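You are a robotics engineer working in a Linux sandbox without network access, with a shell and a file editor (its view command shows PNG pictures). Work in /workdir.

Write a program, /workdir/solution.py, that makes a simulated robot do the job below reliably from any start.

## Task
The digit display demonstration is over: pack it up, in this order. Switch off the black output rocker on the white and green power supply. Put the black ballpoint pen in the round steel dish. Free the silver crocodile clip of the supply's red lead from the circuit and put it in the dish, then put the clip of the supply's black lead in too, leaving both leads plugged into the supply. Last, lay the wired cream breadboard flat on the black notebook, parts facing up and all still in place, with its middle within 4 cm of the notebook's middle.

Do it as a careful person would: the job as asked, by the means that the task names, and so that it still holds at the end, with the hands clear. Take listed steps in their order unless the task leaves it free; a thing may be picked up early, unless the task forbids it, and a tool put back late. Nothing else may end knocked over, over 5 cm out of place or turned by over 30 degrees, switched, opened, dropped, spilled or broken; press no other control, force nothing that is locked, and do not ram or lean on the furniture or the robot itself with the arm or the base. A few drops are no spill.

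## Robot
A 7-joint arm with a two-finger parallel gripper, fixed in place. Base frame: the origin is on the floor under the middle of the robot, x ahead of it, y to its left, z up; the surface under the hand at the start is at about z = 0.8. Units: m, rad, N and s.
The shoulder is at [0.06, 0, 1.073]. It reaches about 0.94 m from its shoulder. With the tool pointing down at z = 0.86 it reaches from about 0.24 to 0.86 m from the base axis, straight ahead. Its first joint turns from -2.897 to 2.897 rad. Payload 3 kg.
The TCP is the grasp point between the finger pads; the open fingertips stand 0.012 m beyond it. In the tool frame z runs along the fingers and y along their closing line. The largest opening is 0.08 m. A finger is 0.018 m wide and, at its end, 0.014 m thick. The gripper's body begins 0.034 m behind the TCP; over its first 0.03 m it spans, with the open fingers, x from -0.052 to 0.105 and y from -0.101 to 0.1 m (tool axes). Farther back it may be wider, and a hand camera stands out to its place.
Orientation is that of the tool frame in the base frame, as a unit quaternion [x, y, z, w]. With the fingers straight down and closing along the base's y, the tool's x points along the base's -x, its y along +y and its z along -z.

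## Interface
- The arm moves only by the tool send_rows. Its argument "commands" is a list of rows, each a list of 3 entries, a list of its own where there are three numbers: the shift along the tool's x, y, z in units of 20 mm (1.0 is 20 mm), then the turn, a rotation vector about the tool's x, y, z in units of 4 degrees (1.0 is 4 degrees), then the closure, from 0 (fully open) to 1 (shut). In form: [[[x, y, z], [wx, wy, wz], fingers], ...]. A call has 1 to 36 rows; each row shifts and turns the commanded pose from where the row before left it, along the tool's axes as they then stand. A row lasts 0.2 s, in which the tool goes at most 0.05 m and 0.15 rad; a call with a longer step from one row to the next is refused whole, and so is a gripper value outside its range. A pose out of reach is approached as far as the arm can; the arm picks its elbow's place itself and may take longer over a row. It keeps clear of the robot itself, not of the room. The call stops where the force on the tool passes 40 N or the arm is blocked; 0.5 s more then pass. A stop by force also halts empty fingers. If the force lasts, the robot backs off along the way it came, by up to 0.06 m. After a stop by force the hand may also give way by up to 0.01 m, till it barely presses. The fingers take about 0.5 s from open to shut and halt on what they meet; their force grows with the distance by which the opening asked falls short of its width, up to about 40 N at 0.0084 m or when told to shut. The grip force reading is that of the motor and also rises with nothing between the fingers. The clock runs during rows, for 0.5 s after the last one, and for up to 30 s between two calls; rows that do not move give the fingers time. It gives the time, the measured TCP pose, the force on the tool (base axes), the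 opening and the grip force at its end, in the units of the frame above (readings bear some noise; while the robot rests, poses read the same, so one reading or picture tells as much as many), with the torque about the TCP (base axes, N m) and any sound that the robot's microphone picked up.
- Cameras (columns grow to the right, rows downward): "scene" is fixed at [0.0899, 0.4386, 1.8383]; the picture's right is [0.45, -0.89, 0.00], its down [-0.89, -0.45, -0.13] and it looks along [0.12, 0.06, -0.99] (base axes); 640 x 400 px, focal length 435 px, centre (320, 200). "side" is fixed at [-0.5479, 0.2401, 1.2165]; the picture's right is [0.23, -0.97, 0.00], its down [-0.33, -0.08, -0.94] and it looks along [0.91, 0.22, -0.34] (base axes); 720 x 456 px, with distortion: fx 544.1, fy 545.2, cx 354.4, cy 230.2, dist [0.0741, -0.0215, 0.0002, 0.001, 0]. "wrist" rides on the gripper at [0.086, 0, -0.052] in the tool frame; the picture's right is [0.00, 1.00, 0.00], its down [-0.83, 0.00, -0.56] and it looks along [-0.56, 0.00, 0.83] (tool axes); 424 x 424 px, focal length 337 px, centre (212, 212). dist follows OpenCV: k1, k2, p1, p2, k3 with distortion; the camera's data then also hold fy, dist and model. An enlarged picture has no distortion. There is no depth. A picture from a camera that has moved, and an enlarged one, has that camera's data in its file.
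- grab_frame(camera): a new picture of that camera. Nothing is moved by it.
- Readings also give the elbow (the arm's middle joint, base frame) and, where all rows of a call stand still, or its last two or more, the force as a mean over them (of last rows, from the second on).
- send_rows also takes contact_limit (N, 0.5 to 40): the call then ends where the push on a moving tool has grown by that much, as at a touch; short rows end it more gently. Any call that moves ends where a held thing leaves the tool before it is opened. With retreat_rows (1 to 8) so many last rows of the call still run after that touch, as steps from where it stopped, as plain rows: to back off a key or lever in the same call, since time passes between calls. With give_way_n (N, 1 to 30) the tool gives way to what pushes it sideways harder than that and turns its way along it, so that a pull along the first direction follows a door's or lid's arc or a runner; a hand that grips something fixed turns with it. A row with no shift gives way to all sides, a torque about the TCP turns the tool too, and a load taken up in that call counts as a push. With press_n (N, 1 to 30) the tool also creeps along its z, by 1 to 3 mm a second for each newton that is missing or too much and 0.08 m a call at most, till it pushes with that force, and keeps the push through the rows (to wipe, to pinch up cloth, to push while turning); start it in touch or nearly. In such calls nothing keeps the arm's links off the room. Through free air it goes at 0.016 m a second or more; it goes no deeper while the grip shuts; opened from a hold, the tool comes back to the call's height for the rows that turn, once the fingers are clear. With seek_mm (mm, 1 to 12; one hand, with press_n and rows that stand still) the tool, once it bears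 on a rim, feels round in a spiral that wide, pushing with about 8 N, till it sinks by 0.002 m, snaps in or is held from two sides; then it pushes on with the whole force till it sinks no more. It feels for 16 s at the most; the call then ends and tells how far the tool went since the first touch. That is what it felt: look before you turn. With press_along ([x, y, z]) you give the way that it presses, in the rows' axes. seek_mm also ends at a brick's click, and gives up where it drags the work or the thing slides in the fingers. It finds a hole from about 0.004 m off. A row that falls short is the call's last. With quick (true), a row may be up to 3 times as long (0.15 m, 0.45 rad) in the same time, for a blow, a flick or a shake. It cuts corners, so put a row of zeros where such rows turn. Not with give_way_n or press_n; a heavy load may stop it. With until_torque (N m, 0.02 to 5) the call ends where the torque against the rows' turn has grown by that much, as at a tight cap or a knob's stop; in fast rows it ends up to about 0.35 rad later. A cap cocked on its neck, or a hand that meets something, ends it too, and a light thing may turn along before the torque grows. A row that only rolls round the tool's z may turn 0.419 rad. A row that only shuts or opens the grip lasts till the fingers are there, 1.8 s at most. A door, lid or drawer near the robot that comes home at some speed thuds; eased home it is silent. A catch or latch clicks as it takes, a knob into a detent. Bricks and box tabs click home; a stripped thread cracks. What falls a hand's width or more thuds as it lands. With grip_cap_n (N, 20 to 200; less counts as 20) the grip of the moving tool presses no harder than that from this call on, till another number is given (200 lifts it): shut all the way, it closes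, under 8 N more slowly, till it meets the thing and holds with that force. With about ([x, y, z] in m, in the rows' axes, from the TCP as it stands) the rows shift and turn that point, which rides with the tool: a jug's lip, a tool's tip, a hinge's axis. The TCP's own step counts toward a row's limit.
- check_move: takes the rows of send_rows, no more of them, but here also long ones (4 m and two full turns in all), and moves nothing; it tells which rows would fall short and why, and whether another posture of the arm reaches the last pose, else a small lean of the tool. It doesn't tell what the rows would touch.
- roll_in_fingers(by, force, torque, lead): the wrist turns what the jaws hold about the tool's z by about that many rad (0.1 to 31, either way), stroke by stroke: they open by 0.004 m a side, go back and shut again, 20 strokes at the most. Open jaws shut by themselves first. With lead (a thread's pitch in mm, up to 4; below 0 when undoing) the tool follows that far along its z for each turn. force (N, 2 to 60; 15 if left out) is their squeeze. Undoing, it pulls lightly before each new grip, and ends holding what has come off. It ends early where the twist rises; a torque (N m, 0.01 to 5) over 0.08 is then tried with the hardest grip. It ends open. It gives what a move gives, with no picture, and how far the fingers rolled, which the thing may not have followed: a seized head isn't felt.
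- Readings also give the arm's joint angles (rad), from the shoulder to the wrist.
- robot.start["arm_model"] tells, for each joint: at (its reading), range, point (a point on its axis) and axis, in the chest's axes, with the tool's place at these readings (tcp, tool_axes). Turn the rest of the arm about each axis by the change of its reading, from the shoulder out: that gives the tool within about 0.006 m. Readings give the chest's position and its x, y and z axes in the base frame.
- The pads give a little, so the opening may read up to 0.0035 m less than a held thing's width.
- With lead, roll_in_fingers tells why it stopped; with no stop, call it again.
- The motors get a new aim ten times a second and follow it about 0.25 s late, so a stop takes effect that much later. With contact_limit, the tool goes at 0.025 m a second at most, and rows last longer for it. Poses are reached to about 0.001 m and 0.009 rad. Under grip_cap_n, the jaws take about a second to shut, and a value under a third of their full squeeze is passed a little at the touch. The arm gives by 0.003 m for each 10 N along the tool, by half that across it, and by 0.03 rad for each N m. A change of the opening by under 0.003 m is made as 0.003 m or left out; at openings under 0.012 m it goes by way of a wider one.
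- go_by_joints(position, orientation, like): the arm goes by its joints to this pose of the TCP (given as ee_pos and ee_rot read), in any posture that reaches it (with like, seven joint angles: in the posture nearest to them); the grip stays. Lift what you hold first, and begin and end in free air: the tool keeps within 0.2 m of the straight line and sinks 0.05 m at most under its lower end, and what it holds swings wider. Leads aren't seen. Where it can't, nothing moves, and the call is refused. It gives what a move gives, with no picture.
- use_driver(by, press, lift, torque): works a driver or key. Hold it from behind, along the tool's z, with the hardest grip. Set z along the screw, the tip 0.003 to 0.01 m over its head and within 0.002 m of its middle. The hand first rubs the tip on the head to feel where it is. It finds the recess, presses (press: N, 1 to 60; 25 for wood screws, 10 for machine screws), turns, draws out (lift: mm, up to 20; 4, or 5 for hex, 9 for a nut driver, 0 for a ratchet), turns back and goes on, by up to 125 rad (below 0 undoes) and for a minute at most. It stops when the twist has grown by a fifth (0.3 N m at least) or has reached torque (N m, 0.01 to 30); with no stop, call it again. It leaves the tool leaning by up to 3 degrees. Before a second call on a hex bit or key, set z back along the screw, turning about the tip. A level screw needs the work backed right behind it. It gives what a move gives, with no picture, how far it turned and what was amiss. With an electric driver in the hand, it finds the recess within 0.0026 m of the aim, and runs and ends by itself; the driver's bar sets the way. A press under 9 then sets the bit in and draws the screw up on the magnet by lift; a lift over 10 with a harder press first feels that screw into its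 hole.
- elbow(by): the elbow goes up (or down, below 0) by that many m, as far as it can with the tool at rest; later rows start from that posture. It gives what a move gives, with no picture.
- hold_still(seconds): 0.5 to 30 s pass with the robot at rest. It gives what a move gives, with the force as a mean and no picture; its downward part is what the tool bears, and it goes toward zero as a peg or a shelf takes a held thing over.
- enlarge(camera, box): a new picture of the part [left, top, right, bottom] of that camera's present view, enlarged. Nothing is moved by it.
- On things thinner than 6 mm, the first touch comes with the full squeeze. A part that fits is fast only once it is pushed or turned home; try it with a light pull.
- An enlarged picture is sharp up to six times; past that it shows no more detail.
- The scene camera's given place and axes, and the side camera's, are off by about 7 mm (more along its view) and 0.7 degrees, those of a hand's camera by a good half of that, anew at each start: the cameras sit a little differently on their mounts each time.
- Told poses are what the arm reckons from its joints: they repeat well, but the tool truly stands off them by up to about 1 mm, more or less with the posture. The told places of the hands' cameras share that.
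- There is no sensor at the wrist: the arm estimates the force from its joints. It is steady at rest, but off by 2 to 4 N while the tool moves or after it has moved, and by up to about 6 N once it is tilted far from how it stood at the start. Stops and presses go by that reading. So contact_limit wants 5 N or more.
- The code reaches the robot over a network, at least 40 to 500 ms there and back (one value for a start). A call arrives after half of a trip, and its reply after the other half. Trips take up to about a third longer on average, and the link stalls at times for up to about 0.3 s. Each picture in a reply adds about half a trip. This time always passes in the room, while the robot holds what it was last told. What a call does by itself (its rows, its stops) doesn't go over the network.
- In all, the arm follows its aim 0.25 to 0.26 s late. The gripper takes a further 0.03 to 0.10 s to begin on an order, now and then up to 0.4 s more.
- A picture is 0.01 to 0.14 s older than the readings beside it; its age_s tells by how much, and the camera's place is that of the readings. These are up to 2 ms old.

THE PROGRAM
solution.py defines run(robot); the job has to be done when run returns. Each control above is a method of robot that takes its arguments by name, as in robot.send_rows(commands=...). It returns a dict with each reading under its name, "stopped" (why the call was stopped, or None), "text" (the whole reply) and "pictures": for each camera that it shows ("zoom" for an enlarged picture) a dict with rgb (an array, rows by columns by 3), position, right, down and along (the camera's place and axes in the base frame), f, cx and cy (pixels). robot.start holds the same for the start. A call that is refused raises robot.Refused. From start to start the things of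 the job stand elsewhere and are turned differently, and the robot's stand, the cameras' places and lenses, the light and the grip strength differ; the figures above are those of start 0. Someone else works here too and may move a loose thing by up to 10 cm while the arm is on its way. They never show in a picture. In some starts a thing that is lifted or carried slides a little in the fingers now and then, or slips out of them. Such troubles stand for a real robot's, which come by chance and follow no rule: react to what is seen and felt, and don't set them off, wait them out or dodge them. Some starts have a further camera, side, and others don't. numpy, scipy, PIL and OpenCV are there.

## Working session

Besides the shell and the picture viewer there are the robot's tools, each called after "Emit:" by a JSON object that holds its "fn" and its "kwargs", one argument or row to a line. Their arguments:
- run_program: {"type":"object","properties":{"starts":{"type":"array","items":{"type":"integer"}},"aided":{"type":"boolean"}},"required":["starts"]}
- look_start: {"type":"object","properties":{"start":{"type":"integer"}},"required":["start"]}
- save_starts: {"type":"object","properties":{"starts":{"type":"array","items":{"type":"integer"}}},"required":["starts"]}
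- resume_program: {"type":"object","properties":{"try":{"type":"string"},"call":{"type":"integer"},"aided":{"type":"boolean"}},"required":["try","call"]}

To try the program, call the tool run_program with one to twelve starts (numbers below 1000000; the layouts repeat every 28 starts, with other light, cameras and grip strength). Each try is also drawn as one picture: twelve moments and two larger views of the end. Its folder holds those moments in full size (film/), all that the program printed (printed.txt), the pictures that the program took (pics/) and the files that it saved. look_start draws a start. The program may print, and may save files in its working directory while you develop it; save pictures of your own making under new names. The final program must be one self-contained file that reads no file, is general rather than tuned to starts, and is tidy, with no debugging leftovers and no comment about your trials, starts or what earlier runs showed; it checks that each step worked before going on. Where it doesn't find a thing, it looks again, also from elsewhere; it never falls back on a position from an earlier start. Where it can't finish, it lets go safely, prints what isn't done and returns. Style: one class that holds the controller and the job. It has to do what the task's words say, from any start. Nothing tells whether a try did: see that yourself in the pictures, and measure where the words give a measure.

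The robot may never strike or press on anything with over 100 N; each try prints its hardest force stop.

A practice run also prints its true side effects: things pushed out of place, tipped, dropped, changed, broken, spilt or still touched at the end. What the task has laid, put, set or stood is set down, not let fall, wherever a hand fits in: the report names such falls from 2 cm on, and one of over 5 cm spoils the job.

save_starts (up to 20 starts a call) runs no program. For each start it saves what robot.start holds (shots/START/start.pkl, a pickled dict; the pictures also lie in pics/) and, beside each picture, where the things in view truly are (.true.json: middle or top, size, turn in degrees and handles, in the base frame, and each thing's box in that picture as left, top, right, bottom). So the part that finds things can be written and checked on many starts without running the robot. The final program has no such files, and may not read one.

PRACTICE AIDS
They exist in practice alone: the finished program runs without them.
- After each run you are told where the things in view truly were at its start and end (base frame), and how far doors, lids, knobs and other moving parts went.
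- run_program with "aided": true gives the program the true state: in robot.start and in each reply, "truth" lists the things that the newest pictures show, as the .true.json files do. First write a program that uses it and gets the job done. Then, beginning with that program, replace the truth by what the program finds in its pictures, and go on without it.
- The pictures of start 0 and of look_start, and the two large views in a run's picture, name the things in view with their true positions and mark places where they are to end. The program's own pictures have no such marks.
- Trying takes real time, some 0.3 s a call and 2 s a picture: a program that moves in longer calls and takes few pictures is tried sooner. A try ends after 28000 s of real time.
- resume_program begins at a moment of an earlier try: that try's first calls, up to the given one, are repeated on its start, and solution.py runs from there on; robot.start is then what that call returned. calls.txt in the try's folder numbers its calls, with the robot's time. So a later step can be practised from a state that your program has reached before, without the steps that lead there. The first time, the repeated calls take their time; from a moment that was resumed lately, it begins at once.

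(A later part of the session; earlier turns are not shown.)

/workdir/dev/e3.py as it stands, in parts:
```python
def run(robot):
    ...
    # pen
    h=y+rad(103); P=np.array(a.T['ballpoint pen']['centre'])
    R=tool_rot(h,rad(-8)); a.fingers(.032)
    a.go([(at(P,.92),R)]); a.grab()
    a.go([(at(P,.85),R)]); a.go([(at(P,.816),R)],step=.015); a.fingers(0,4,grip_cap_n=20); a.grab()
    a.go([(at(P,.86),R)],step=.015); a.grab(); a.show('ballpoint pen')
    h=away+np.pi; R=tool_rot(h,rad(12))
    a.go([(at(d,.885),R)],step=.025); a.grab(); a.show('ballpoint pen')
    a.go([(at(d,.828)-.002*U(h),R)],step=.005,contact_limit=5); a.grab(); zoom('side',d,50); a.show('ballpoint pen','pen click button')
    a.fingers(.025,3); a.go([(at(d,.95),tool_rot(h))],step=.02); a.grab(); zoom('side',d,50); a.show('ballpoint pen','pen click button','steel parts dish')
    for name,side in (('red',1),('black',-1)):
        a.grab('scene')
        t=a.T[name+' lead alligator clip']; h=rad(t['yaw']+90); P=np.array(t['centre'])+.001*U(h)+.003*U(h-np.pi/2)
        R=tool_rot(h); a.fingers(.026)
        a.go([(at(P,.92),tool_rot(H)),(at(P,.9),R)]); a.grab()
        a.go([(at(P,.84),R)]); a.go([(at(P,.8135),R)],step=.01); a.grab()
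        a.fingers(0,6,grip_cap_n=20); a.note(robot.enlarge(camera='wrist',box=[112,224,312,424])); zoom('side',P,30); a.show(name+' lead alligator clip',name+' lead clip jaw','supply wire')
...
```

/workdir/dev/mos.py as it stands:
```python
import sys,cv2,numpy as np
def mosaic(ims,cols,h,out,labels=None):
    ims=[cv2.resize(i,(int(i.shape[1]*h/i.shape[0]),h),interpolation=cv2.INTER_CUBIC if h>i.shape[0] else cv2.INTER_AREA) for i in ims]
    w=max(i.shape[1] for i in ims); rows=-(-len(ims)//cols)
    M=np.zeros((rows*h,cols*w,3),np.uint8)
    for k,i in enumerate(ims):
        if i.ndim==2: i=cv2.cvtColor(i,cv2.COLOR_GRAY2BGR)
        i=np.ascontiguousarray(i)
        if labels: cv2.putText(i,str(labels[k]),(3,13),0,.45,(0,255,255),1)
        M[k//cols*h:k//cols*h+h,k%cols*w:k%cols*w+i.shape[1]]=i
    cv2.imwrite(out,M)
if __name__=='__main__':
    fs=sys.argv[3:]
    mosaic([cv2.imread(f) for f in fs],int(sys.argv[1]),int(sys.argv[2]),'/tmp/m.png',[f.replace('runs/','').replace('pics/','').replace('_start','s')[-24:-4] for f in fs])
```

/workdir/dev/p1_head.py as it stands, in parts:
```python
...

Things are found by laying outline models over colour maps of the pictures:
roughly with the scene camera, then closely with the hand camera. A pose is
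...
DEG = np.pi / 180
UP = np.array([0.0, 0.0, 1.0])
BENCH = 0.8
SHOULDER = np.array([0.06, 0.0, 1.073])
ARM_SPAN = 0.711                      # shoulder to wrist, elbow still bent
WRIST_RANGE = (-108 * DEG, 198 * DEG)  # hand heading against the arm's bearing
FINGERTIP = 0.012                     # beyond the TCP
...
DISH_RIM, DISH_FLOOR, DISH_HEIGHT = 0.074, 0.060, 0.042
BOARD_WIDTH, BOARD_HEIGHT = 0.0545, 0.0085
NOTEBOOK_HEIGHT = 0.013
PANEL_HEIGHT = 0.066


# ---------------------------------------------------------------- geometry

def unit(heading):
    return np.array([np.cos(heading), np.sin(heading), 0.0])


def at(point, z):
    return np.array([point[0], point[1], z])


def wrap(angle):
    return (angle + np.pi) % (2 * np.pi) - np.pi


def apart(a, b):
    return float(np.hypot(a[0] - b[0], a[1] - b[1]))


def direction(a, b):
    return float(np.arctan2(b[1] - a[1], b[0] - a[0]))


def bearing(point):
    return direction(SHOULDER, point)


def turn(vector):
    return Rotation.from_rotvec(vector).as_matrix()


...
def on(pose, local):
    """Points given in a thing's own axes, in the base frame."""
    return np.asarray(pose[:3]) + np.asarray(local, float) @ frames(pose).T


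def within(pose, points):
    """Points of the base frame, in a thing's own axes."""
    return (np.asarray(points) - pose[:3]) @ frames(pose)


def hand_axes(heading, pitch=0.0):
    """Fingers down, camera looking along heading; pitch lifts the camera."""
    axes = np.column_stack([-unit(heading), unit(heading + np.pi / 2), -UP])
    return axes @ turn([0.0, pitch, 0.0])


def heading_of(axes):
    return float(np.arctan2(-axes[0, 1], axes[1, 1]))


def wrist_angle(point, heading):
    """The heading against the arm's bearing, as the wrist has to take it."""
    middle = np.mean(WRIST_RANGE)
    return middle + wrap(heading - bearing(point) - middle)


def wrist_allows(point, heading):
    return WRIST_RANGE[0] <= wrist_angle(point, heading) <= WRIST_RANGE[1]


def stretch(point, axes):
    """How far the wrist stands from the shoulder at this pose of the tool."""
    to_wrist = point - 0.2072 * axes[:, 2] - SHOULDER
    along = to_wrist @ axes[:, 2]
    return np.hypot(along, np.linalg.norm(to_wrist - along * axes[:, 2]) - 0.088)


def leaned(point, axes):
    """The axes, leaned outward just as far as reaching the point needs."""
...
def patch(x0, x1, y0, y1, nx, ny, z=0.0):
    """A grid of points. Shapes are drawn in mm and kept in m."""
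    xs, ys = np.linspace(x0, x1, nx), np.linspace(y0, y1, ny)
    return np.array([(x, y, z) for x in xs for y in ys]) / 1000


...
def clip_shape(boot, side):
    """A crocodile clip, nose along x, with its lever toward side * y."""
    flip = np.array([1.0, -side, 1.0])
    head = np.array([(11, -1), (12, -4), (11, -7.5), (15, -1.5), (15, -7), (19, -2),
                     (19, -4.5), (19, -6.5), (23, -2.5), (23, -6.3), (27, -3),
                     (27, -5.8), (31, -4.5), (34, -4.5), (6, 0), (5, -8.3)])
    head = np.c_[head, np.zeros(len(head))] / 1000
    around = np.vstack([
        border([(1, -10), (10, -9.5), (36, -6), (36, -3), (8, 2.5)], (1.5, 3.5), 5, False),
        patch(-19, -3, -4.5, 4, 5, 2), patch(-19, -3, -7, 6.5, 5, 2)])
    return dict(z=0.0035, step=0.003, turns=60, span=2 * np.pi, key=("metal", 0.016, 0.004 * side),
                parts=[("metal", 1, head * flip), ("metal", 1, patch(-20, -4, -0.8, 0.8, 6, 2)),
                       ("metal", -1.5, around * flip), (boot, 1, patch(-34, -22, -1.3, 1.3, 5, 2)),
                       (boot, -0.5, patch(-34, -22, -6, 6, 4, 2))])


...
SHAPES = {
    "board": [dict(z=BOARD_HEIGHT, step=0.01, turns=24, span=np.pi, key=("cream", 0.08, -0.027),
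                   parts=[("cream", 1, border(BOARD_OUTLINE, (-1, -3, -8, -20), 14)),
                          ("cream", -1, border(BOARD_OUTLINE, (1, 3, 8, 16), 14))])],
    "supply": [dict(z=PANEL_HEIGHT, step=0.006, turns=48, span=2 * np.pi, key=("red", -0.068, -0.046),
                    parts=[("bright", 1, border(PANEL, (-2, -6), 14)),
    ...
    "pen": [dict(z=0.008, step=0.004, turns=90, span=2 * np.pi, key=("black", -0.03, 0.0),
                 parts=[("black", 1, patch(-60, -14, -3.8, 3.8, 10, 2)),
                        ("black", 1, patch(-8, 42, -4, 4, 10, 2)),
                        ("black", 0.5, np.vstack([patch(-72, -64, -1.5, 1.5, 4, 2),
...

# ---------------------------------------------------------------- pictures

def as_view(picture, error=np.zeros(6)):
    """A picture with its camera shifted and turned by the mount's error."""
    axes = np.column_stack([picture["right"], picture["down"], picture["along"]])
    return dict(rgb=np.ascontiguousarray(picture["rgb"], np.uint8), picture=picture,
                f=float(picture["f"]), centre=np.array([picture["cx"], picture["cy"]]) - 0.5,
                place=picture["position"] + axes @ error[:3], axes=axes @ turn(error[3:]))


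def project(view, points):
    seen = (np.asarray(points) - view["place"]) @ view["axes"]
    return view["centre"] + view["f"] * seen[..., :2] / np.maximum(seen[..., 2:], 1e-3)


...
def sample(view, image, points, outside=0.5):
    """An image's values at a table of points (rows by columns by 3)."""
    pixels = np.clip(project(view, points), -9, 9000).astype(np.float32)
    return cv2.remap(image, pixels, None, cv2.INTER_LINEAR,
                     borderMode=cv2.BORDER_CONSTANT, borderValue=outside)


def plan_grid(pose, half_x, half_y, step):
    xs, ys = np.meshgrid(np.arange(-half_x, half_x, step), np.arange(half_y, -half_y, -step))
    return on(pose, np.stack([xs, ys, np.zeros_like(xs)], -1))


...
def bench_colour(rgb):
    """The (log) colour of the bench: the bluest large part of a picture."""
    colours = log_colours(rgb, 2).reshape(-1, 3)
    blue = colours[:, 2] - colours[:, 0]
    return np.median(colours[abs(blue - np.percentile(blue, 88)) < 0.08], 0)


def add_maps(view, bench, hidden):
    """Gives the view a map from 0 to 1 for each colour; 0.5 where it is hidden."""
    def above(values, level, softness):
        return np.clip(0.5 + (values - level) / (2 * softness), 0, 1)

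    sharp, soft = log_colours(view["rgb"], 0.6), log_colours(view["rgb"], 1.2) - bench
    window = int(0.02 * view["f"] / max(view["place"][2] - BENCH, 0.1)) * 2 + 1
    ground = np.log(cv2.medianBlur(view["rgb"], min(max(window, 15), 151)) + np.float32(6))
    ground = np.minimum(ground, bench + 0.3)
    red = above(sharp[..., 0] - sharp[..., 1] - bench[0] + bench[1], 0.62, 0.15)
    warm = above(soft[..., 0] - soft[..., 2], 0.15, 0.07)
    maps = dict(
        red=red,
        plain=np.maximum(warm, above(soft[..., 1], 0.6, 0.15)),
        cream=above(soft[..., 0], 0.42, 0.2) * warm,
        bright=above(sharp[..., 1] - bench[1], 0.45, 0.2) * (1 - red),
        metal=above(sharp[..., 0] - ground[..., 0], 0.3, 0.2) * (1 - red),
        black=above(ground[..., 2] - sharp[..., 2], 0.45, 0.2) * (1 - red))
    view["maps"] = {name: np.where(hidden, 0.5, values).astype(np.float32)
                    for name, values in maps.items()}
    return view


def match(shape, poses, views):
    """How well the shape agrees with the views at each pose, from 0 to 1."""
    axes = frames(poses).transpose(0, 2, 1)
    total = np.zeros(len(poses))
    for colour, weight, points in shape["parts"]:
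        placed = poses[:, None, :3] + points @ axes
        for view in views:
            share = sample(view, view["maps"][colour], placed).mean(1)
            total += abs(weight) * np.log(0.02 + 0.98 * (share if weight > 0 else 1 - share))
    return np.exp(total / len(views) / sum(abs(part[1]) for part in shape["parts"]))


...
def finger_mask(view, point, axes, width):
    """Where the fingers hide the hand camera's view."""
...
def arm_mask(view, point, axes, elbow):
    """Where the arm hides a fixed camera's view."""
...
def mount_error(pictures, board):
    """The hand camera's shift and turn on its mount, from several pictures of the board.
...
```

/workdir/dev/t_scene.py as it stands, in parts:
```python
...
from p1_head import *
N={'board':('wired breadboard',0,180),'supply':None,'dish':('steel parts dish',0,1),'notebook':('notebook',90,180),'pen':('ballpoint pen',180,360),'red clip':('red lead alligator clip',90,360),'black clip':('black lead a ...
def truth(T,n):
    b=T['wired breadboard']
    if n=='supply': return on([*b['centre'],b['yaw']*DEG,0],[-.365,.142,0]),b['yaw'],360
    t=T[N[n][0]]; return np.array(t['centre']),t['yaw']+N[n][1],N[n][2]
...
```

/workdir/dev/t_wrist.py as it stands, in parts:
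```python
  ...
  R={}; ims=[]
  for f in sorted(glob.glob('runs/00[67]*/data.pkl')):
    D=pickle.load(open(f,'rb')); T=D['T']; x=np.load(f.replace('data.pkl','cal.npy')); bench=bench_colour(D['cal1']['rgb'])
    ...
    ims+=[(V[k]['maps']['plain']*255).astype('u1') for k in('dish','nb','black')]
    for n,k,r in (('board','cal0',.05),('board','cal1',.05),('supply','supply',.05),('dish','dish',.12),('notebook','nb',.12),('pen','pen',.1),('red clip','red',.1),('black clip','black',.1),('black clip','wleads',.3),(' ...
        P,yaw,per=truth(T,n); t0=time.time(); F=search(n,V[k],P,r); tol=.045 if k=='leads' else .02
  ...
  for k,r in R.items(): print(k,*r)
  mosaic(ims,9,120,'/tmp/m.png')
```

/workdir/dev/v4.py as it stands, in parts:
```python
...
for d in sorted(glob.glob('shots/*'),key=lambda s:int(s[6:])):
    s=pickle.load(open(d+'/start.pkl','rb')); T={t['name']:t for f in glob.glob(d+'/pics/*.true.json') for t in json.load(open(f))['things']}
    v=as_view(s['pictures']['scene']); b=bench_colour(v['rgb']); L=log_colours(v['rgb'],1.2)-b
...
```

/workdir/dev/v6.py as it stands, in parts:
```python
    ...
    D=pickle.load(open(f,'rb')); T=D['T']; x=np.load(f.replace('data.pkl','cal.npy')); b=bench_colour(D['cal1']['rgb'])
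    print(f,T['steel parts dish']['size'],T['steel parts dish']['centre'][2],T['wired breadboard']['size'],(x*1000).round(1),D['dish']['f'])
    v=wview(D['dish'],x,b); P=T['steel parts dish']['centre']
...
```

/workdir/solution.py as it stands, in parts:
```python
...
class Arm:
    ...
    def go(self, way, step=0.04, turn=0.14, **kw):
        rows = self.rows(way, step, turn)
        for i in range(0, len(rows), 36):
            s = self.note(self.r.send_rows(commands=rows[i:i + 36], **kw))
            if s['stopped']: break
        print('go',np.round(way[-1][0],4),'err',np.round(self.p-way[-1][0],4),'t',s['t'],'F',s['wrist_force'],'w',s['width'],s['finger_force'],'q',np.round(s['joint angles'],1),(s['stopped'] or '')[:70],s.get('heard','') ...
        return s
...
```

```bash
cd /workdir && cat > dev/v7.py <<'E'
from t_wrist import *
for k in range(28):
    d='shots/%d'%k; T={t['name']:t for f in glob.glob(d+'/pics/*.true.json') for t in json.load(open(f))['things']}
    P,yaw,_=truth(T,'board'); b=np.array([*P,yaw*DEG,0]); s=pickle.load(open(d+'/start.pkl','rb'))
    f=lambda p: '(%.2f %.2f)'%tuple(within(b,p)[:2])
    c=T.get('black lead alligator clip')
    print(k,'sh',f(SHOULDER),'reach %.3f'%apart(SHOULDER,on(b,[.065,-.027,0])),'tcp',f(s['ee_pos']),'dish',f(T['steel parts dish']['centre']),'nb',f(T['notebook']['centre']),int(wrap(2*(T['notebook']['yaw']+90-yaw)*DEG)/2/DEG),'clip',c and (f(c['centre']),int(wrap((c['yaw']+90-yaw)*DEG)/DEG)))
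O=[[],[],[]]
for f in sorted(glob.glob('runs/00[67]*/data.pkl')):
    D=pickle.load(open(f,'rb')); T=D['T']; x=np.load(f.replace('data.pkl','cal.npy'))
    for o,(n,k,r,h) in zip(O,(('pen','pen',6,.1),('red clip','red',0,.05),('black clip','black',0,.05))):
        P,yaw,_=truth(T,n); v=as_view(D[k],x); o.append(sample(v,v['rgb'],plan_grid([*P,yaw*DEG,r*DEG],h,h/4,h/250))[:125,:500,::-1])
cv2.imwrite('/tmp/m.png',np.hstack([np.vstack(o[:5]+[np.mean(o,0)]) for o in O])*1.5)
E
python3 dev/v7.py
```

```text
0 sh (0.06 -0.66) reach 0.629 tcp (0.16 -0.32) dish (-0.31 -0.34) nb (0.12 -0.29) 12 clip ('(-0.31 -0.01)', 125)
1 sh (-0.29 -0.65) reach 0.723 tcp (-0.22 -0.23) dish (-0.17 -0.29) nb (0.18 -0.33) 19 clip ('(-0.38 -0.11)', 111)
2 sh (-0.29 -0.71) reach 0.767 tcp (-0.28 -0.26) dish (-0.22 -0.34) nb (0.21 -0.33) 85 clip ('(-0.40 -0.05)', 49)
3 sh (-0.33 -0.70) reach 0.776 tcp (-0.33 -0.31) dish (-0.39 -0.33) nb (0.27 -0.32) -85 clip ('(-0.18 -0.11)', 122)
4 sh (-0.24 -0.66) reach 0.700 tcp (-0.09 -0.34) dish (-0.27 -0.30) nb (0.27 -0.30) 0 clip ('(-0.35 -0.03)', -11)
5 sh (-0.28 -0.75) reach 0.797 tcp (-0.13 -0.34) dish (-0.19 -0.35) nb (0.03 -0.36) 20 clip ('(-0.24 -0.09)', -142)
6 sh (-0.38 -0.75) reach 0.845 tcp (-0.04 -0.47) dish (-0.39 -0.30) nb (0.04 -0.31) 18 clip ('(-0.17 -0.08)', 101)
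7 sh (-0.38 -0.70) reach 0.802 tcp (-0.08 -0.54) dish (-0.15 -0.30) nb (0.28 -0.35) -52 clip ('(-0.31 -0.02)', 27)
8 sh (-0.42 -0.70) reach 0.831 tcp (-0.21 -0.36) dish (-0.28 -0.27) nb (0.07 -0.34) 77 clip ('(-0.33 -0.02)', 89)
9 sh (-0.28 -0.70) reach 0.752 tcp (-0.37 -0.31) dish (-0.25 -0.35) nb (0.27 -0.33) -46 clip ('(-0.26 0.03)', -27)
10 sh (-0.29 -0.70) reach 0.766 tcp (0.02 -0.43) dish (-0.34 -0.27) nb (0.09 -0.34) -34 clip ('(-0.35 -0.01)', 68)
11 sh (-0.29 -0.59) reach 0.661 tcp (0.08 -0.40) dish (-0.11 -0.31) nb (0.12 -0.36) 70 clip ('(-0.19 -0.09)', -54)
12 sh (-0.29 -0.70) reach 0.766 tcp (-0.47 -0.39) dish (-0.38 -0.30) nb (-0.13 -0.30) -81 clip ('(-0.26 -0.06)', -148)
13 sh (-0.38 -0.70) reach 0.802 tcp (-0.40 -0.27) dish (-0.23 -0.36) nb (-0.06 -0.33) 86 clip ('(-0.15 -0.11)', 9)
14 sh (-0.33 -0.75) reach 0.820 tcp (-0.17 -0.33) dish (-0.29 -0.34) nb (0.25 -0.32) 81 clip ('(-0.35 -0.03)', -130)
15 sh (-0.33 -0.80) reach 0.864 tcp (-0.38 -0.37) dish (-0.35 -0.31) nb (0.01 -0.36) -70 clip ('(-0.26 0.00)', 17)
16 sh (-0.33 -0.75) reach 0.820 tcp (0.08 -0.52) dish (-0.33 -0.30) nb (0.20 -0.37) -18 clip ('(-0.14 -0.14)', 94)
17 sh (-0.28 -0.75) reach 0.797 tcp (-0.36 -0.24) dish (-0.34 -0.30) nb (0.16 -0.33) 80 clip ('(-0.29 -0.03)', -66)
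18 sh (-0.38 -0.70) reach 0.802 tcp (-0.03 -0.47) dish (-0.28 -0.35) nb (0.09 -0.34) -67 clip ('(-0.23 -0.03)', 173)
19 sh (-0.33 -0.70) reach 0.776 tcp (-0.35 -0.15) dish (-0.15 -0.30) nb (0.25 -0.33) -81 clip ('(-0.04 -0.19)', -166)
20 sh (-0.33 -0.80) reach 0.864 tcp (0.02 -0.48) dish (-0.07 -0.32) nb (0.17 -0.31) -21 clip ('(-0.31 -0.04)', 84)
21 sh (-0.28 -0.70) reach 0.752 tcp (-0.33 -0.32) dish (-0.08 -0.28) nb (0.16 -0.36) 22 clip ('(-0.17 0.00)', -79)
22 sh (-0.33 -0.70) reach 0.776 tcp (-0.03 -0.37) dish (-0.28 -0.33) nb (0.00 -0.35) -64 clip ('(-0.30 -0.14)', 84)
23 sh (-0.28 -0.70) reach 0.752 tcp (-0.16 -0.26) dish (-0.32 -0.27) nb (0.16 -0.32) 0 clip ('(-0.34 -0.04)', -109)
24 sh (-0.38 -0.70) reach 0.802 tcp (-0.49 -0.26) dish (-0.28 -0.32) nb (0.24 -0.31) -4 clip ('(-0.26 -0.17)', 91)
25 sh (-0.29 -0.76) reach 0.811 tcp (-0.34 -0.26) dish (-0.38 -0.31) nb (0.09 -0.33) -41 clip ('(-0.16 -0.11)', -13)
26 sh (-0.29 -0.76) reach 0.811 tcp (-0.02 -0.43) dish (-0.31 -0.30) nb (-0.00 -0.39) 4 clip ('(-0.36 0.02)', -42)
27 sh (-0.22 -0.70) reach 0.731 tcp (-0.29 -0.21) dish (-0.22 -0.35) nb (0.10 -0.37) -90 clip ('(-0.23 -0.04)', 2)[ WARN:0@0.399] global loadsave.cpp:1063 imwrite_ Unsupported depth image for selected encoder is fallbacked to CV_8U.
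```

View /tmp/m.png

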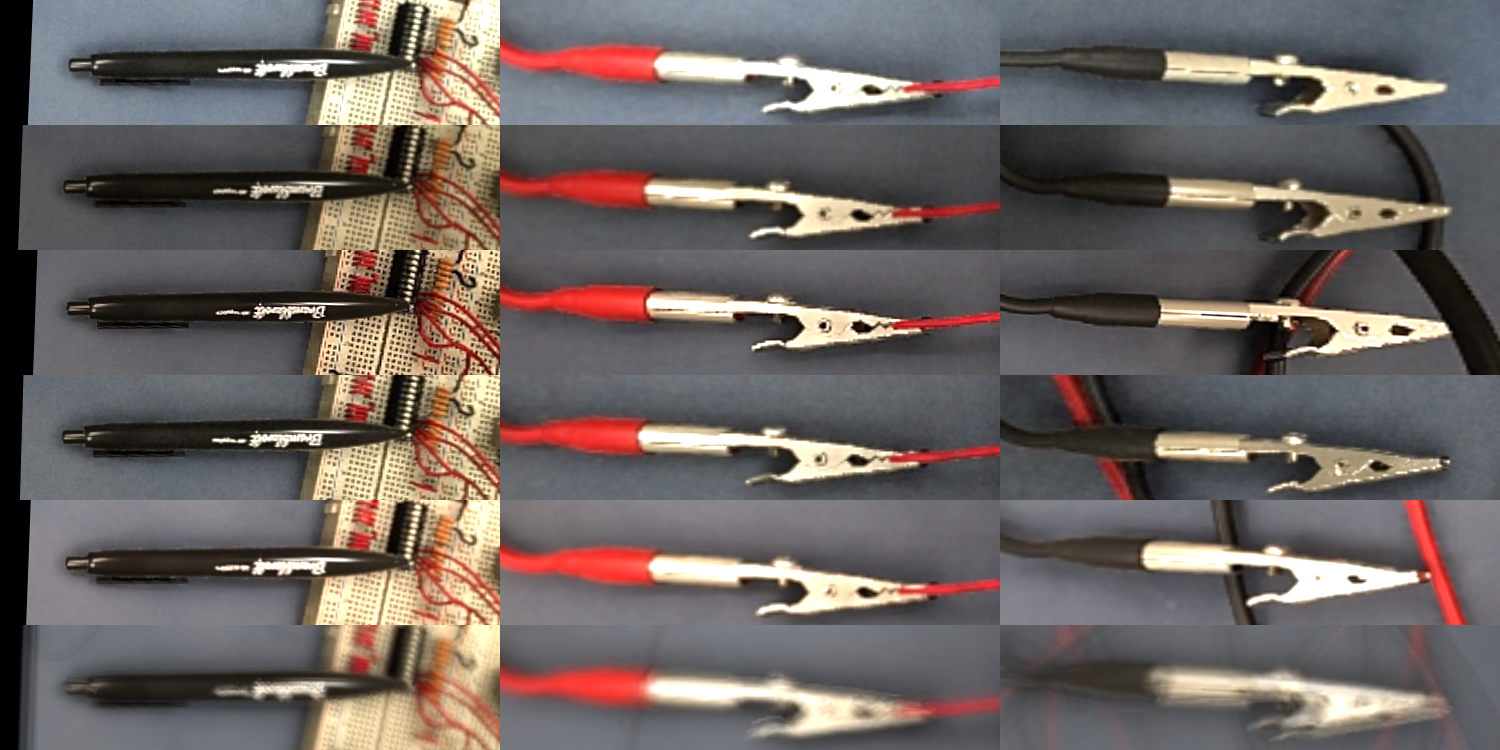

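```bash
cd /workdir && python3 - <<'E'
s=open('dev/p1_head.py').read()
s=s.replace('''            share = sample(view, view["maps"][colour], placed).mean(1)
''','''            votes = sample(view, view["maps"][colour], placed) - 0.5
            share = 0.5 + votes.sum(1) / np.where(votes == 0, view["doubt"], 1).sum(1)
''')
s=s.replace('''def add_maps(view, bench, hidden):
    """Gives the view a map from 0 to 1 for each colour; 0.5 where it is hidden."""
''','''def add_maps(view, bench, hidden, doubt=1.0):
    """Gives the view a map from 0 to 1 for each colour; 0.5 where it is hidden.

    doubt is how much a hidden point of a shape weighs against one in sight.
    """
''')
s=s.replace('''                    for name, values in maps.items()}
''','''                    for name, values in maps.items()}
    view["doubt"] = doubt
''')
s=s.replace('''("black", 1, patch(-60, -14, -3.8, 3.8, 10, 2)),
''','''("black", 1, patch(-60, -18, -3.8, 3.8, 10, 3)),
                        ("metal", 0.1, patch(3, 28, -2, 2, 9, 3)),
''')
s=s.replace('''def hand_axes(''','''def require(condition, trouble):
    if not condition:
        raise RuntimeError(trouble)


def hand_axes(''')
s=s.replace('''
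# ---------------------------------------------------------------- pictures
''','''# The least score that counts as a sighting, and the TCP's height for looking.
LEAST_SCORE = {"board": 0.73, "supply": 0.7, "dish": 0.7, "notebook": 0.83,
               "pen": 0.76, "red clip": 0.82, "black clip": 0.82}
LOOK_HEIGHT = {"board": 1.0, "supply": 1.06, "dish": 0.96, "notebook": 1.05,
               "pen": 0.96, "red clip": 0.96, "black clip": 0.96}

# The underside of the hand's body and camera, in tool axes.
HAND = np.vstack([patch(-26, 26, -101, 101, 5, 17, -34), patch(-30, 30, -101, 101, 5, 17, -64),
                  patch(-52, -30, -40, 40, 3, 7, -34), patch(-52, -30, -40, 40, 3, 7, -64),
                  patch(40, 106, -25, 25, 7, 5, -37)])


# ---------------------------------------------------------------- pictures
''')
s=s.replace('''PANEL_HEIGHT = 0.066
''','''PANEL_HEIGHT = 0.066
CARRY = BENCH + 0.062                 # the fingertips just pass over the dish
CRUISE = BENCH + 0.082                # over the things, and under the lamp
LOWEST = BENCH + 0.0135               # the fingertips just miss the bench
''')
open('dev/p1_head.py','w').write(s)
E
cat > dev/p2_job.py <<'E'


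# -------------------------------------------------------------- controller

class Packer:
    """Moves the arm, looks, and does the job step by step."""

    def __init__(self, robot):
        self.robot = robot
        self.state = robot.start
        self.closure = 0.0
        self.mount = np.zeros(6)
        self.scene_shift = np.zeros(3)
        self.bench = {}
        self.known = {}
        self.placed = set()

    # ---- moving

    @property
    def point(self):
        return np.array(self.state["ee_pos"])

    @property
    def axes(self):
        return Rotation.from_quat(self.state["ee_rot"]).as_matrix()

    def path(self, point, heading, pitch, step):
        """Poses along a straight line; the hand turns the way that the wrist can go."""
        start, was = self.point, heading_of(self.axes)
        tilt = Rotation.from_matrix(hand_axes(was).T @ self.axes).as_rotvec()
        new_tilt = np.array([0.0, pitch, 0.0])
        was = bearing(start) + wrist_angle(start, was)
        heading = bearing(point) + wrist_angle(point, heading)
        swing = abs(heading - was) + np.linalg.norm(new_tilt - tilt)
        count = int(max(np.linalg.norm(point - start) / step, swing / 0.13)) + 1
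        for share in np.arange(1, count + 1) / count:
            place = start + share * (point - start)
            axes = hand_axes(was + share * (heading - was)) @ turn(tilt + share * (new_tilt - tilt))
            yield place, leaned(place, axes)

    def follow(self, poses, touch=None):
        """Goes through the poses. With touch (N), a contact ends the move and gives False."""
        point, axes, rows = self.point, self.axes, []
        for goal, goal_axes in poses:
            spin = Rotation.from_matrix(axes.T @ goal_axes).as_rotvec()
            count = int(max(np.linalg.norm(goal - point) / 0.045, np.linalg.norm(spin) / 0.14)) + 1
            for _ in range(count):
                rows.append([((goal - point) @ axes / count / 0.02).tolist(),
                             (spin / count / (4 * DEG)).tolist(), self.closure])
                axes = axes @ turn(spin / count)
            point = goal
        options = {"contact_limit": touch} if touch else {}
        for first in range(0, len(rows), 36):
            self.state = self.robot.send_rows(commands=rows[first:first + 36], **options)
            if self.state["stopped"]:
                require(touch, f"the move was stopped: {self.state['stopped']}")
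                return False
        return True

    def move(self, point, heading, pitch=0.0, step=0.04, touch=None):
        return self.follow(self.path(point, heading, pitch, step), touch)

    def shift(self, point, step=0.02, touch=None):
        """A straight move without turning."""
        count = int(np.linalg.norm(point - self.point) / step) + 2
        return self.follow([(p, self.axes) for p in np.linspace(self.point, point, count)[1:]], touch)

    def in_front(self, point):
        """The nearest place before the apparatus, where the hand may go high."""
        if "board" not in self.known:
            return point
        board = self.known["board"]
        return point - max(within(board, point)[1] + 0.14, 0) * unit(board[3] + np.pi / 2)

    def travel(self, point, heading, pitch=0.0):
        """Takes the empty hand to a pose; it changes height in front of the apparatus only."""
        if point[2] > self.point[2] + 0.02 and apart(self.in_front(self.point), self.point) > 0.02:
            self.shift(self.in_front(self.point), 0.04)
        if point[2] < self.point[2] - 0.02 and apart(self.in_front(point), point) > 0.04:
            self.move(self.in_front(point), heading, pitch)
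        self.move(point, heading, pitch)

    def fingers(self, width, **options):
        self.closure = float(np.clip(1 - width / 0.08, 0, 1))
        rows = [[[0, 0, 0], [0, 0, 0], self.closure]] * (3 if width else 6)
        self.state = self.robot.send_rows(commands=rows, **options)

    def holding(self):
        return self.closure == 1 and self.state["width"] > 0.0015

    def grasp(self, name, point, heading, pitch, widths, force):
        """Goes straight down round a thing and shuts on it."""
        self.move(at(point, self.point[2]), heading, pitch)
        self.move(point + 0.02 * UP, heading, pitch, 0.012)
        self.move(point, heading, pitch, 0.005, touch=8)
        require(np.linalg.norm(self.point - point) < 0.006, f"the way down to the {name} is blocked")
        self.fingers(0, grip_cap_n=force)
        require(widths[0] < self.state["width"] < widths[1], f"the {name} is not in the fingers")

    def release(self, gap=0.012):
        self.fingers(self.state["width"] + gap)
        self.shift(at(self.point, max(CRUISE, self.point[2])), 0.012)

    def let_go(self):
        """Sets down whatever is held, and lifts the hand off the bench."""
        if self.holding():
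            self.shift(at(self.point, LOWEST), 0.005, touch=6)
        self.release(0.02)

    # ---- looking

    def picture(self, camera):
        picture = self.robot.grab_frame(camera=camera)["pictures"][camera]
        if camera not in self.bench:
            self.bench[camera] = bench_colour(picture["rgb"])
        return picture

    def hand_view(self, doubt=1.0):
        view = as_view(self.picture("wrist"), self.mount)
        hidden = finger_mask(view, self.point, self.axes, self.state["width"])
        return add_maps(view, self.bench["wrist"], hidden, doubt)

    def scene_view(self, around=None, half=0.22):
        """The scene camera's picture, or its enlarged part round a point."""
        view = as_view(self.picture("scene"))
        if around is not None:
            middle = project(view, around)
            half *= view["f"] / np.linalg.norm(around - view["place"])
            size = np.array(view["rgb"].shape[1::-1])
            corners = np.r_[np.clip(middle - half, 0, size - 40), np.clip(middle + half, 40, size)]
            reply = self.robot.enlarge(camera="scene", box=corners.astype(int).tolist())
            view = as_view(reply["pictures"]["zoom"])
        view["place"] = view["place"] + self.scene_shift
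        hidden = arm_mask(view, self.point, self.axes, np.array(self.state["elbow"]))
        return add_maps(view, self.bench["scene"], hidden)

    def overlook(self, target, height):
        """Looks down on a place on the bench with the hand camera."""
        point = self.in_front(at(target, height))
        point += max(0.28 - apart(point, SHOULDER), 0) * unit(bearing(point))
        heading = self.known["board"][3] + np.pi / 2
        ahead = (at(target, height) - point) @ unit(heading)
        if self.closure > 0:
            self.fingers(0.08)
        self.travel(point, heading, 28 * DEG - np.arctan2(ahead + 0.086, height + 0.052 - BENCH))
        return self.hand_view()

    def lookouts(self, near):
        """Places all over the front of the bench, the nearest first."""
        places = [on(self.known["board"], (x, y, 0)) for x in (-0.36, -0.18, 0.0, 0.18)
                  for y in (-0.08, -0.3)]
        return sorted(places, key=lambda place: apart(place, near))

    def scene_sightings(self, name, near):
        small = SHAPES[name][0]["step"] < 0.005
        view = self.scene_view(near if small else None)
        return [pose for score, pose, _ in search(name, view, near, 0.25 if small else 0.5)[:1]
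                if score > LEAST_SCORE[name] - 0.03]

    def likely_places(self, name, near):
        if name in self.known:
            near = self.known[name][:3]
            yield near
        yield from self.scene_sightings(name, near)
        for place in [near] + self.lookouts(near):
            yield place
            yield from self.scene_sightings(name, near)

    def find(self, name, near):
        """Looks for a thing with the hand camera, at ever less likely places."""
        for target in self.likely_places(name, np.array(near[:3])):
            for _ in range(3):
                found = search(name, self.overlook(target, LOOK_HEIGHT[name]), target, 0.2)
                if not found or found[0][0] < LEAST_SCORE[name] - 0.05:
                    break
                score, pose, _ = found[0]
                if apart(pose, target) > 0.04:
                    target = pose
                elif score < LEAST_SCORE[name]:
                    break
                else:
                    self.known[name] = pose
                    return pose
        raise RuntimeError(f"the {name} is not to be seen")

    def examine(self, name, pose, heading):
        """The pose in space of a small thing, from two close views; the last along heading."""
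        views = []
        aside = -1.2 if wrist_angle(pose, heading) > 0.2 else 1.2
        for looking in (heading + aside, heading):
            self.travel(at(pose, CRUISE), looking)
            views.append(self.hand_view(0.4))
            found = search(name, views[-1], pose, 0.13)
            require(found and found[0][0] > LEAST_SCORE[name], f"the {name} is gone from its place")
            score, seen, shape = found[0]
            self.known[name] = seen
            require(apart(seen, pose) < 0.03, f"the {name} has moved")
            pose = seen
        pose, score = refine(shape, pose, views, in_space=True)
        require(score > LEAST_SCORE[name], f"the two views of the {name} disagree")
        self.known[name] = pose
        return pose, shape, views

    def recheck(self, name):
        """The present pose of a large thing of which the low hand sees only a part."""
        view, pose, shape = self.hand_view(0.15), self.known[name], SHAPES[name][0]
        near, score = refine(shape, pose, [view])
        print("recheck", name, score, apart(near, pose))
        return pose

    # ---- the job

    def survey(self):
        """Finds the board, and calibrates both cameras on it."""
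        facing = bearing(self.point)
        for aside in (0.0, 0.5, -0.5):
            if aside:
                self.move(at(SHOULDER + 0.36 * unit(facing + aside), 1.08), facing + aside)
            found = search("board", self.scene_view(), SHOULDER, 1.0)
            if found and found[0][0] > LEAST_SCORE["board"]:
                break
        else:
            raise RuntimeError("the board is not to be seen")
        rough = self.known["board"] = facing_away(found[0][1])
        pictures = []
        for local, height, aside in (((0.0, -0.1, 0), 0.96, 0.0), ((0.03, -0.03, 0), 0.92, 1.4),
                                     ((0.0, 0.0, 0), 0.895, 0.0), ((-0.02, -0.03, 0), 0.92, -1.4)):
            point = at(on(rough, local), height)
            self.travel(point, bearing(point) + aside)
            pictures.append(self.picture("wrist"))
        mount = mount_error(pictures, rough)
        require(mount is not None, "the hand camera could not be calibrated")
        self.mount = mount
        board = self.known["board"] = facing_away(self.find("board", rough))
        if apart(board, rough) < 0.04:
            self.scene_shift += at(board - rough, 0.0)
        return True

    def switch_off(self):
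        """Presses the raised end of the output rocker, unless the supply shows zero volts."""
        if "supply" not in self.known:
            self.find("supply", on(self.known["board"], (-0.25, 0.0, 0.0)))
        supply = self.known["supply"]
        heading = supply[3] - np.pi / 2
        rocker = on(supply, (0.070, -0.052, 0.0))
        pitch = next((p for p in np.arange(24, 45) * DEG
                      if stretch(rocker + 0.015 * UP, hand_axes(heading, p)) < ARM_SPAN), 45 * DEG)
        lookout = on(supply, (0.015, -0.09, 0.09))
        self.move(self.in_front(lookout), heading, pitch)
        self.move(lookout, heading, pitch)
        view = self.hand_view(0.4)
        supply, score = refine(SHAPES["supply"][0], supply, [view])
        if score < LEAST_SCORE["supply"]:
            del self.known["supply"]
        require("supply" in self.known, "the supply is gone from its place")
        self.known["supply"] = supply
        if not shows_zero(view, supply):
            self.fingers(0)
            touch = on(supply, (0.070, -0.052, 0.0)) - hand_axes(heading, pitch) @ (-0.004, 0, FINGERTIP)
            self.move(touch + 0.04 * UP, heading, pitch)
            self.move(touch + 0.016 * UP, heading, pitch, 0.008)
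            for _ in range(5):
                self.move(touch + 0.002 * UP, heading, pitch, 0.002, touch=6)
                if "click" in str(self.state.get("heard")) or self.state["wrist_force"][2] > 28:
                    break
            self.shift(self.point + 0.04 * UP)
            self.move(lookout, heading, pitch)
            self.fingers(0.08)
            view = self.hand_view()
        self.shift(self.in_front(lookout), 0.04)
        return shows_zero(view, supply)

    def find_dish(self):
        return self.find("dish", on(self.known["board"], (-0.2, -0.3, 0.0)))

    def lane(self):
        """The heading from the supply's sockets to the dish."""
        return direction(on(self.known["supply"], (0.0, -0.056, 0.0)), self.known["dish"])

    def stow_pen(self):
        """Lays the pen across the dish, tip first and toward the supply."""
        self.find_dish()
        if "pen" in self.placed:
            return True
        pen = self.find("pen", self.known["board"])
        flip = 0 if wrist_allows(pen, pen[3]) else np.pi
        pen, _, _ = self.examine("pen", pen, pen[3] + flip)
        flip = 0 if wrist_allows(pen, pen[3]) else np.pi
        slope, pitch = 17 * DEG, 11 * DEG
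        self.fingers(0.032)
        point = at(pen, max(pen[2] + 0.004, LOWEST))
        self.grasp("pen", point, pen[3] + flip, pitch - np.cos(flip) * (pen[4] + slope), (0.007, 0.016), 20)
        self.shift(at(point, CARRY), 0.012)
        lane = self.lane()
        heading = lane + np.pi + flip
        goal = self.known["dish"][:3] + 0.006 * unit(lane)
        self.move(at(goal, CARRY), heading, pitch - np.cos(flip) * slope, 0.025)
        self.recheck("dish")
        self.move(at(goal, BENCH + 0.045), heading, pitch, 0.006)
        self.move(at(goal, BENCH + 0.032), heading, pitch, 0.004, touch=5)
        require(self.holding(), "the pen slipped out")
        self.release()
        self.placed.add("pen")
        return False

    def clearance(self, point, axes):
        """How far the hand's body stays from the bench, the supply and the dish."""
        body = point + HAND @ axes.T
        local = abs(within(self.known["supply"], body) + (0, 0, 1)) - (0.095, 0.072, 1.03)
        off_dish = np.maximum(np.linalg.norm(body[:, :2] - self.known["dish"][:2], axis=1) - DISH_RIM,
                              body[:, 2] - BENCH - DISH_HEIGHT + 0.004)
        return min(body[:, 2].min() - BENCH - 0.008, local.max(1).min(), off_dish.min())

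    def clip_grip(self, clip, side, biting, views=()):
        """The best way to take a clip: (point, heading, pitch, flip).

        A biting clip has to be pinched at its lever. A free one is taken where no
        lead gets between the fingers; it turns square to them as they shut.
        """
        options = []
        spots = [0.001] if biting else [0.001, -0.011, -0.018, 0.012, -0.026]
        for along, skew, pitch, flip in itertools.product(
                spots, np.array([0, -15, 15, -30, 30, -42, 42]) * DEG,
                np.array([0, -8, 8, -16, 16, 28]) * DEG, (0, np.pi)):
            point = on(clip, (along, 0.0035 * side * (along > 0), 0))
            point[2] = max(point[2] + 0.008, LOWEST) + 0.003 * abs(pitch)
            heading = clip[3] + 4 * DEG * side * (along > 0) + skew + flip
            if not wrist_allows(point, heading):
                continue
            swing = (bearing(self.known["dish"]) + wrist_angle(self.known["dish"], self.lane() + flip)
                     - bearing(point) - wrist_angle(point, heading))
            cost = 20 * abs(along) + abs(skew) + 1.5 * abs(pitch) + 0.1 * abs(swing + 2)
            cost += 500 * max(0.008 - self.clearance(point, hand_axes(heading, pitch)), 0)
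            cost += 0.5 * (not wrist_allows(self.known["dish"], self.lane() + flip))
            jaws = on([*point[:2], clip[2], heading, 0], patch(-9, 9, -20, 20, 7, 15))
            jaws = jaws[abs(within(clip, jaws)[:, 1] - 0.002 * side) > 0.007]
            for view in views:
                leads = np.maximum(view["maps"]["red"], view["maps"]["black"])
                cost += 3 * np.mean(sample(view, leads, jaws[None]) > 0.6)
            options.append((cost, point, heading, pitch, flip))
        return min(options, key=lambda option: option[0])[1:]

    def stow_clip(self, name, lane_side):
        """Lays a clip beside the pen, nose away from the supply."""
        self.find_dish()
        if name in self.placed:
            return True
        board, supply = self.known["board"], self.known["supply"]
        biting = name == "red clip"
        clip = self.find(name, board if biting else on(supply, (0.1, -0.2, -PANEL_HEIGHT)))
        clip, shape, views = self.examine(name, clip, self.clip_grip(clip, -1, biting)[1])
        point, heading, pitch, flip = self.clip_grip(clip, shape["side"], biting, views)
        self.fingers(0.026)
        self.grasp(name, point, heading, pitch, (0.0015, 0.013), 20)
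        if biting:
            self.shift(self.point - 0.015 * unit(clip[3]) + 0.0015 * UP, 0.005)
        self.shift(at(self.point, CARRY), 0.012)
        self.hand_view()
        if apart(self.in_front(self.point), self.point) > 0.04:
            self.shift(self.in_front(self.point), 0.025)
        lane, dish = self.lane(), self.known["dish"]
        heading = bearing(dish) + np.clip(wrist_angle(dish, lane + flip), *WRIST_RANGE)
        goal = dish[:3] + 0.033 * lane_side * unit(lane + np.pi / 2) + 0.008 * unit(lane)
        self.move(at(goal - 0.12 * unit(lane), CARRY), heading, pitch, 0.025)
        self.move(at(goal + 0.035 * unit(lane), CARRY), heading, pitch, 0.02)
        self.recheck("dish")
        self.move(at(goal, CARRY - 0.004), heading, 0.0, 0.01)
        self.move(at(goal, BENCH + 0.022), heading, 0.0, 0.005, touch=5)
        self.hand_view()
        require(self.holding(), f"the {name} slipped out")
        self.release()
        self.placed.add(name)
        return False

    def draw_near(self, board, by):
        """Slides the board toward the robot with the fingertips on its bare part."""
        spot = on(board, (0.05, -BOARD_WIDTH / 2, 0))
        heading, pitch = bearing(spot) + np.pi, 22 * DEG
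        touch = spot - hand_axes(heading, pitch) @ (-0.004, 0, FINGERTIP)
        self.fingers(0)
        self.travel(at(touch, CRUISE), heading, pitch)
        self.move(touch + 0.012 * UP, heading, pitch, 0.012)
        self.move(touch - 0.004 * UP, heading, pitch, 0.003, touch=7)
        self.shift(self.point + by * unit(heading) - 0.001 * UP, 0.008)
        self.shift(at(self.point, CRUISE))

    def shelve_board(self):
        """Lays the board on the middle of the notebook."""
        notebook = self.find("notebook", on(self.known["board"], (0.1, -0.3, 0.0)))
        board = facing_away(self.find("board", self.known["board"]))
        grip = np.array([0.065, -BOARD_WIDTH / 2, 0.005])
        point = on(board, grip)
        if stretch(point, hand_axes(board[3])) > ARM_SPAN:
            self.draw_near(board, apart(point, SHOULDER) - 0.77)
            return False
        self.travel(at(point, CRUISE), board[3])
        self.recheck("board")
        self.grasp("board", point, board[3], 0.0, (0.048, 0.06), 200)
        self.shift(point + 0.04 * UP, 0.01)
        heading = board[3] + wrap(2 * (notebook[3] - board[3])) / 2
        goal = on([*notebook[:2], board[2] + NOTEBOOK_HEIGHT, heading, 0], grip)
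        self.move(at(goal, self.point[2]), heading, 0.0, 0.02)
        self.recheck("notebook")
        self.move(goal, heading, 0.0, 0.004, touch=6)
        require(self.holding(), "the board slipped out")
        self.release(0.03)
        self.overlook(notebook, 1.05)
        return True

    def attempt(self, step, *arguments):
        """Repeats a step till it sees its own work done."""
        for _ in range(6):
            try:
                if step(*arguments):
                    return True
            except (RuntimeError, self.robot.Refused) as trouble:
                print(f"Trying again: {trouble}")
                self.let_go()
        return False

    def run(self):
        steps = [("look over the bench", self.survey),
                 ("switch off the output", self.switch_off),
                 ("put the pen in the dish", self.stow_pen),
                 ("put the red lead's clip in the dish", self.stow_clip, "red clip", -1),
                 ("put the black lead's clip in the dish", self.stow_clip, "black clip", 1),
                 ("lay the breadboard on the notebook", self.shelve_board)]
        while steps and self.attempt(*steps[0][1:]):
            steps.pop(0)
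        print("Not done: " + "; ".join(step[0] for step in steps) if steps else "All packed up.")


def run(robot):
    Packer(robot).run()
E
python3 - <<'E'
s=open('/workdir/dev/p1_head.py').read()
s=s.replace('''def require(''','''def facing_away(board):
    """The board looks the same turned half round: its pose with y away from the robot."""
    return board + np.array([0, 0, 0, np.pi, 0]) * (within(board, SHOULDER)[1] > 0)


def require(''')
s=s.replace('''span=2 * np.pi, key=("metal", 0.016, 0.004 * side),
''','''span=2 * np.pi, side=side,
                key=("metal", 0.016, 0.004 * side),
''')
s+='''

def shows_zero(view, supply):
    """Whether the voltmeter reads 0.00, that is, its first digit looks like its last."""
    def digit(x, margin):
        place = np.r_[on(supply, (x, 0.0385, 0.0)), supply[3:]]
        grid = plan_grid(place, 0.0055 + margin, 0.009 + margin, 0.0004)
        return sample(view, view["rgb"][..., 1].astype(np.float32), grid)

    likeness = cv2.matchTemplate(digit(-0.032, 0.012), digit(-0.060, 0.0), cv2.TM_CCOEFF_NORMED)
    print("digits", likeness.max())
    return likeness.max() > 0.85
'''
open('/workdir/dev/p1_head.py','w').write(s)
E
cat > dev/p3_debug.py <<'E'


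# ---- DEBUG
import pickle, traceback
np.set_printoptions(precision=4, suppress=True, linewidth=200)
class Spy:
    def __init__(s, r):
        s.r=r; s.start=r.start; s.Refused=r.Refused; s.T={}; s.log=[]; s.n=0; s.out=open('log.txt','w'); s.note(r.start); s.state=r.start; s.p=None
    def note(s,x):
        tr=x.get('truth')
        if tr:
            for t in (tr['things'] if isinstance(tr,dict) else tr): s.T[t['name']]=t
    def say(s,*a): _print(*a,file=s.out,flush=True)
    def __getattr__(s,k):
        def f(**kw):
            x=getattr(s.r,k)(**kw); s.n+=1; s.note(x)
            who='/'.join(fr.name for fr in traceback.extract_stack()[:-1] if hasattr(Packer,fr.name) and fr.name not in('run','attempt','follow','picture'))
            if k=='send_rows':
                s.state=x; s.say(s.n,who,np.array(x['ee_pos']),'h%.0f'%(heading_of(Rotation.from_quat(x['ee_rot']).as_matrix())/DEG),'F',np.round(x['wrist_force'],1),'w',x['width'],(x['stopped'] or '')[:90],x.get('heard') or '')
            for c,p in x.get('pictures',{}).items():
                s.log.append(dict(n=s.n,who=who,cam=c,pic=p,T=dict(s.T),state={q:s.state[q] for q in('ee_pos','ee_rot','width','elbow')},known=dict(s.p.known))); s.say(s.n,who,'PIC',c,len(s.log)-1)
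            return x
        return f
_print=print; _search=search; _refine=refine
def run(robot):
    global print, search, refine
    spy=Spy(robot); p=spy.p=Packer(spy)
    def print(*a): spy.say('##',*a); _print(*a) if str(a[0])[0].isupper() else 0
    def search(name,*a,**k):
        F=_search(name,*a,**k); spy.say('   search',name,[round(f[0],2) for f in F[:4]],F[0][1] if F else ''); return F
    def refine(shape,pose,views,in_space=False):
        r=_refine(shape,pose,views,in_space)
        if traceback.extract_stack()[-2].name!='search': spy.say('   refine',r[0],round(r[1],2))
        return r
    try: p.run()
    finally:
        try:
            if 'dish' in p.known: p.scene_view(p.known['dish'][:3],.11)
            p.scene_view()
        except Exception as e: spy.say(e)
        pickle.dump(dict(log=spy.log,mount=p.mount,bench=p.bench,shift=p.scene_shift,T=spy.T),open('data.pkl','wb'))
E
cat > dev/mk.sh <<'E'
cd /workdir; cat dev/p1_head.py dev/p2_job.py > dev/final.py; if [ "$1" = final ]; then cp dev/final.py solution.py; else cat dev/final.py dev/p3_debug.py > solution.py; fi; python3 -c "import solution"
E
sh dev/mk.sh
```

```text
(no output)
```

Emit:
{"fn": "run_program", "kwargs": {
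  "starts": [15],
  "aided": true
}}

```text
start 15: the program ran to its end; ended at 399 s after 431 calls; force stops 0; side effects: none; picture: runs/009_start15/film.png
truly, at the start (base frame, m): supply output switch middle [0.09, 0.894, 0.87], turned to 10.0 degrees (shut -10.0, open 10.0); ballpoint pen middle [0.384, 0.708, 0.811], turned -77.0 degrees; steel parts dish middle [0.037, 0.485, 0.821], turned 145.0 degrees; red lead alligator clip middle [0.327, 0.688, 0.803], turned -14.0 degrees; black lead alligator clip middle [0.13, 0.798, 0.804], turned -73.0 degrees; wired breadboard middle [0.385, 0.798, 0.804], turned 0.0 degrees; notebook middle [0.392, 0.443, 0.806], turned -160.0 degrees; red supply lead middle [0.112, 0.711, 0.814]
truly, at the end (base frame, m): supply output switch middle [0.09, 0.894, 0.87], turned to -10.0 degrees (shut -10.0, open 10.0); ballpoint pen middle [0.036, 0.478, 0.83], turned -87.0 degrees; steel parts dish middle [0.037, 0.485, 0.821], turned 145.0 degrees; red lead alligator clip middle [0.01, 0.469, 0.818], turned -166.0 degrees; black lead alligator clip middle [0.074, 0.484, 0.82], turned -170.0 degrees; wired breadboard middle [0.371, 0.762, 0.804], turned -16.0 degrees; notebook middle [0.392, 0.443, 0.806], turned -160.0 degrees; bench lamp head middle [0.2, 0.914, 1.201], turned to -0.0 degrees (shut 0.0, open 45.0); current limit selector middle [0.054, 0.931, 0.873], turned to 80.0 degrees (shut 0.0, open 120.0); black supply lead plug middle [0.037, 0.884, 0.874], turned 0.0 degrees; bench lamp switch middle [0.23, 1.06, 0.826], turned to 10.0 degrees (shut -10.0, open 10.0); red reel of hook-up wire middle [0.325, 0.99, 0.812], turned 0.0 degrees; red supply lead plug middle [0.003,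 0.884, 0.874], turned 0.0 degrees; bench lamp middle [0.23, 1.085, 1.005], turned 0.0 degrees; segment f jumper middle [0.37, 0.818, 0.813], turned -16.0 degrees; bench power supply middle [0.02, 0.94, 0.834], turned 0.0 degrees
truly, parts that move: supply output switch turns from -10 (shut) to 10 (open) degrees: 10 at the start, -10 to 10 on the way, -10 at the end; pen click button slides from 0 (shut) to 6 (open) mm: -0 at the start, -0 to -0 on the way, -0 at the end; red lead clip jaw turns from 0 (shut) to 21 (open) degrees: 0.1 at the start, -2.2 to 16.9 on the way, -2.2 at the end; number six slide switch slides from 0 (shut) to 2 (open) mm: -0 at the start, -0 to -0 on the way, -0 at the end; number seven slide switch slides from 0 (shut) to 2 (open) mm: -0 at the start, -0 to -0 on the way, -0 at the end; number eight slide switch slides from 0 (shut) to 2 (open) mm: -0 at the start, -0 to -0 on the way, -0 at the end; supply mains switch turns from -10 (shut) to 10 (open) degrees: 10 at the start, 10 to 10 on the way, 10 at the end; black lead clip jaw turns from 0 (shut) to 21 (open) degrees: -2.2 at the start, -2.2 to 17.7 on the way, -2.2 at the end
Trying again: the notebook is not to be seen
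Trying again: the notebook is not to be seen
Trying again: the notebook is not to be seen
Trying again: the notebook is not to be seen
Trying again: the notebook is not to be seen
Not done: lay the breadboard on the notebook
```

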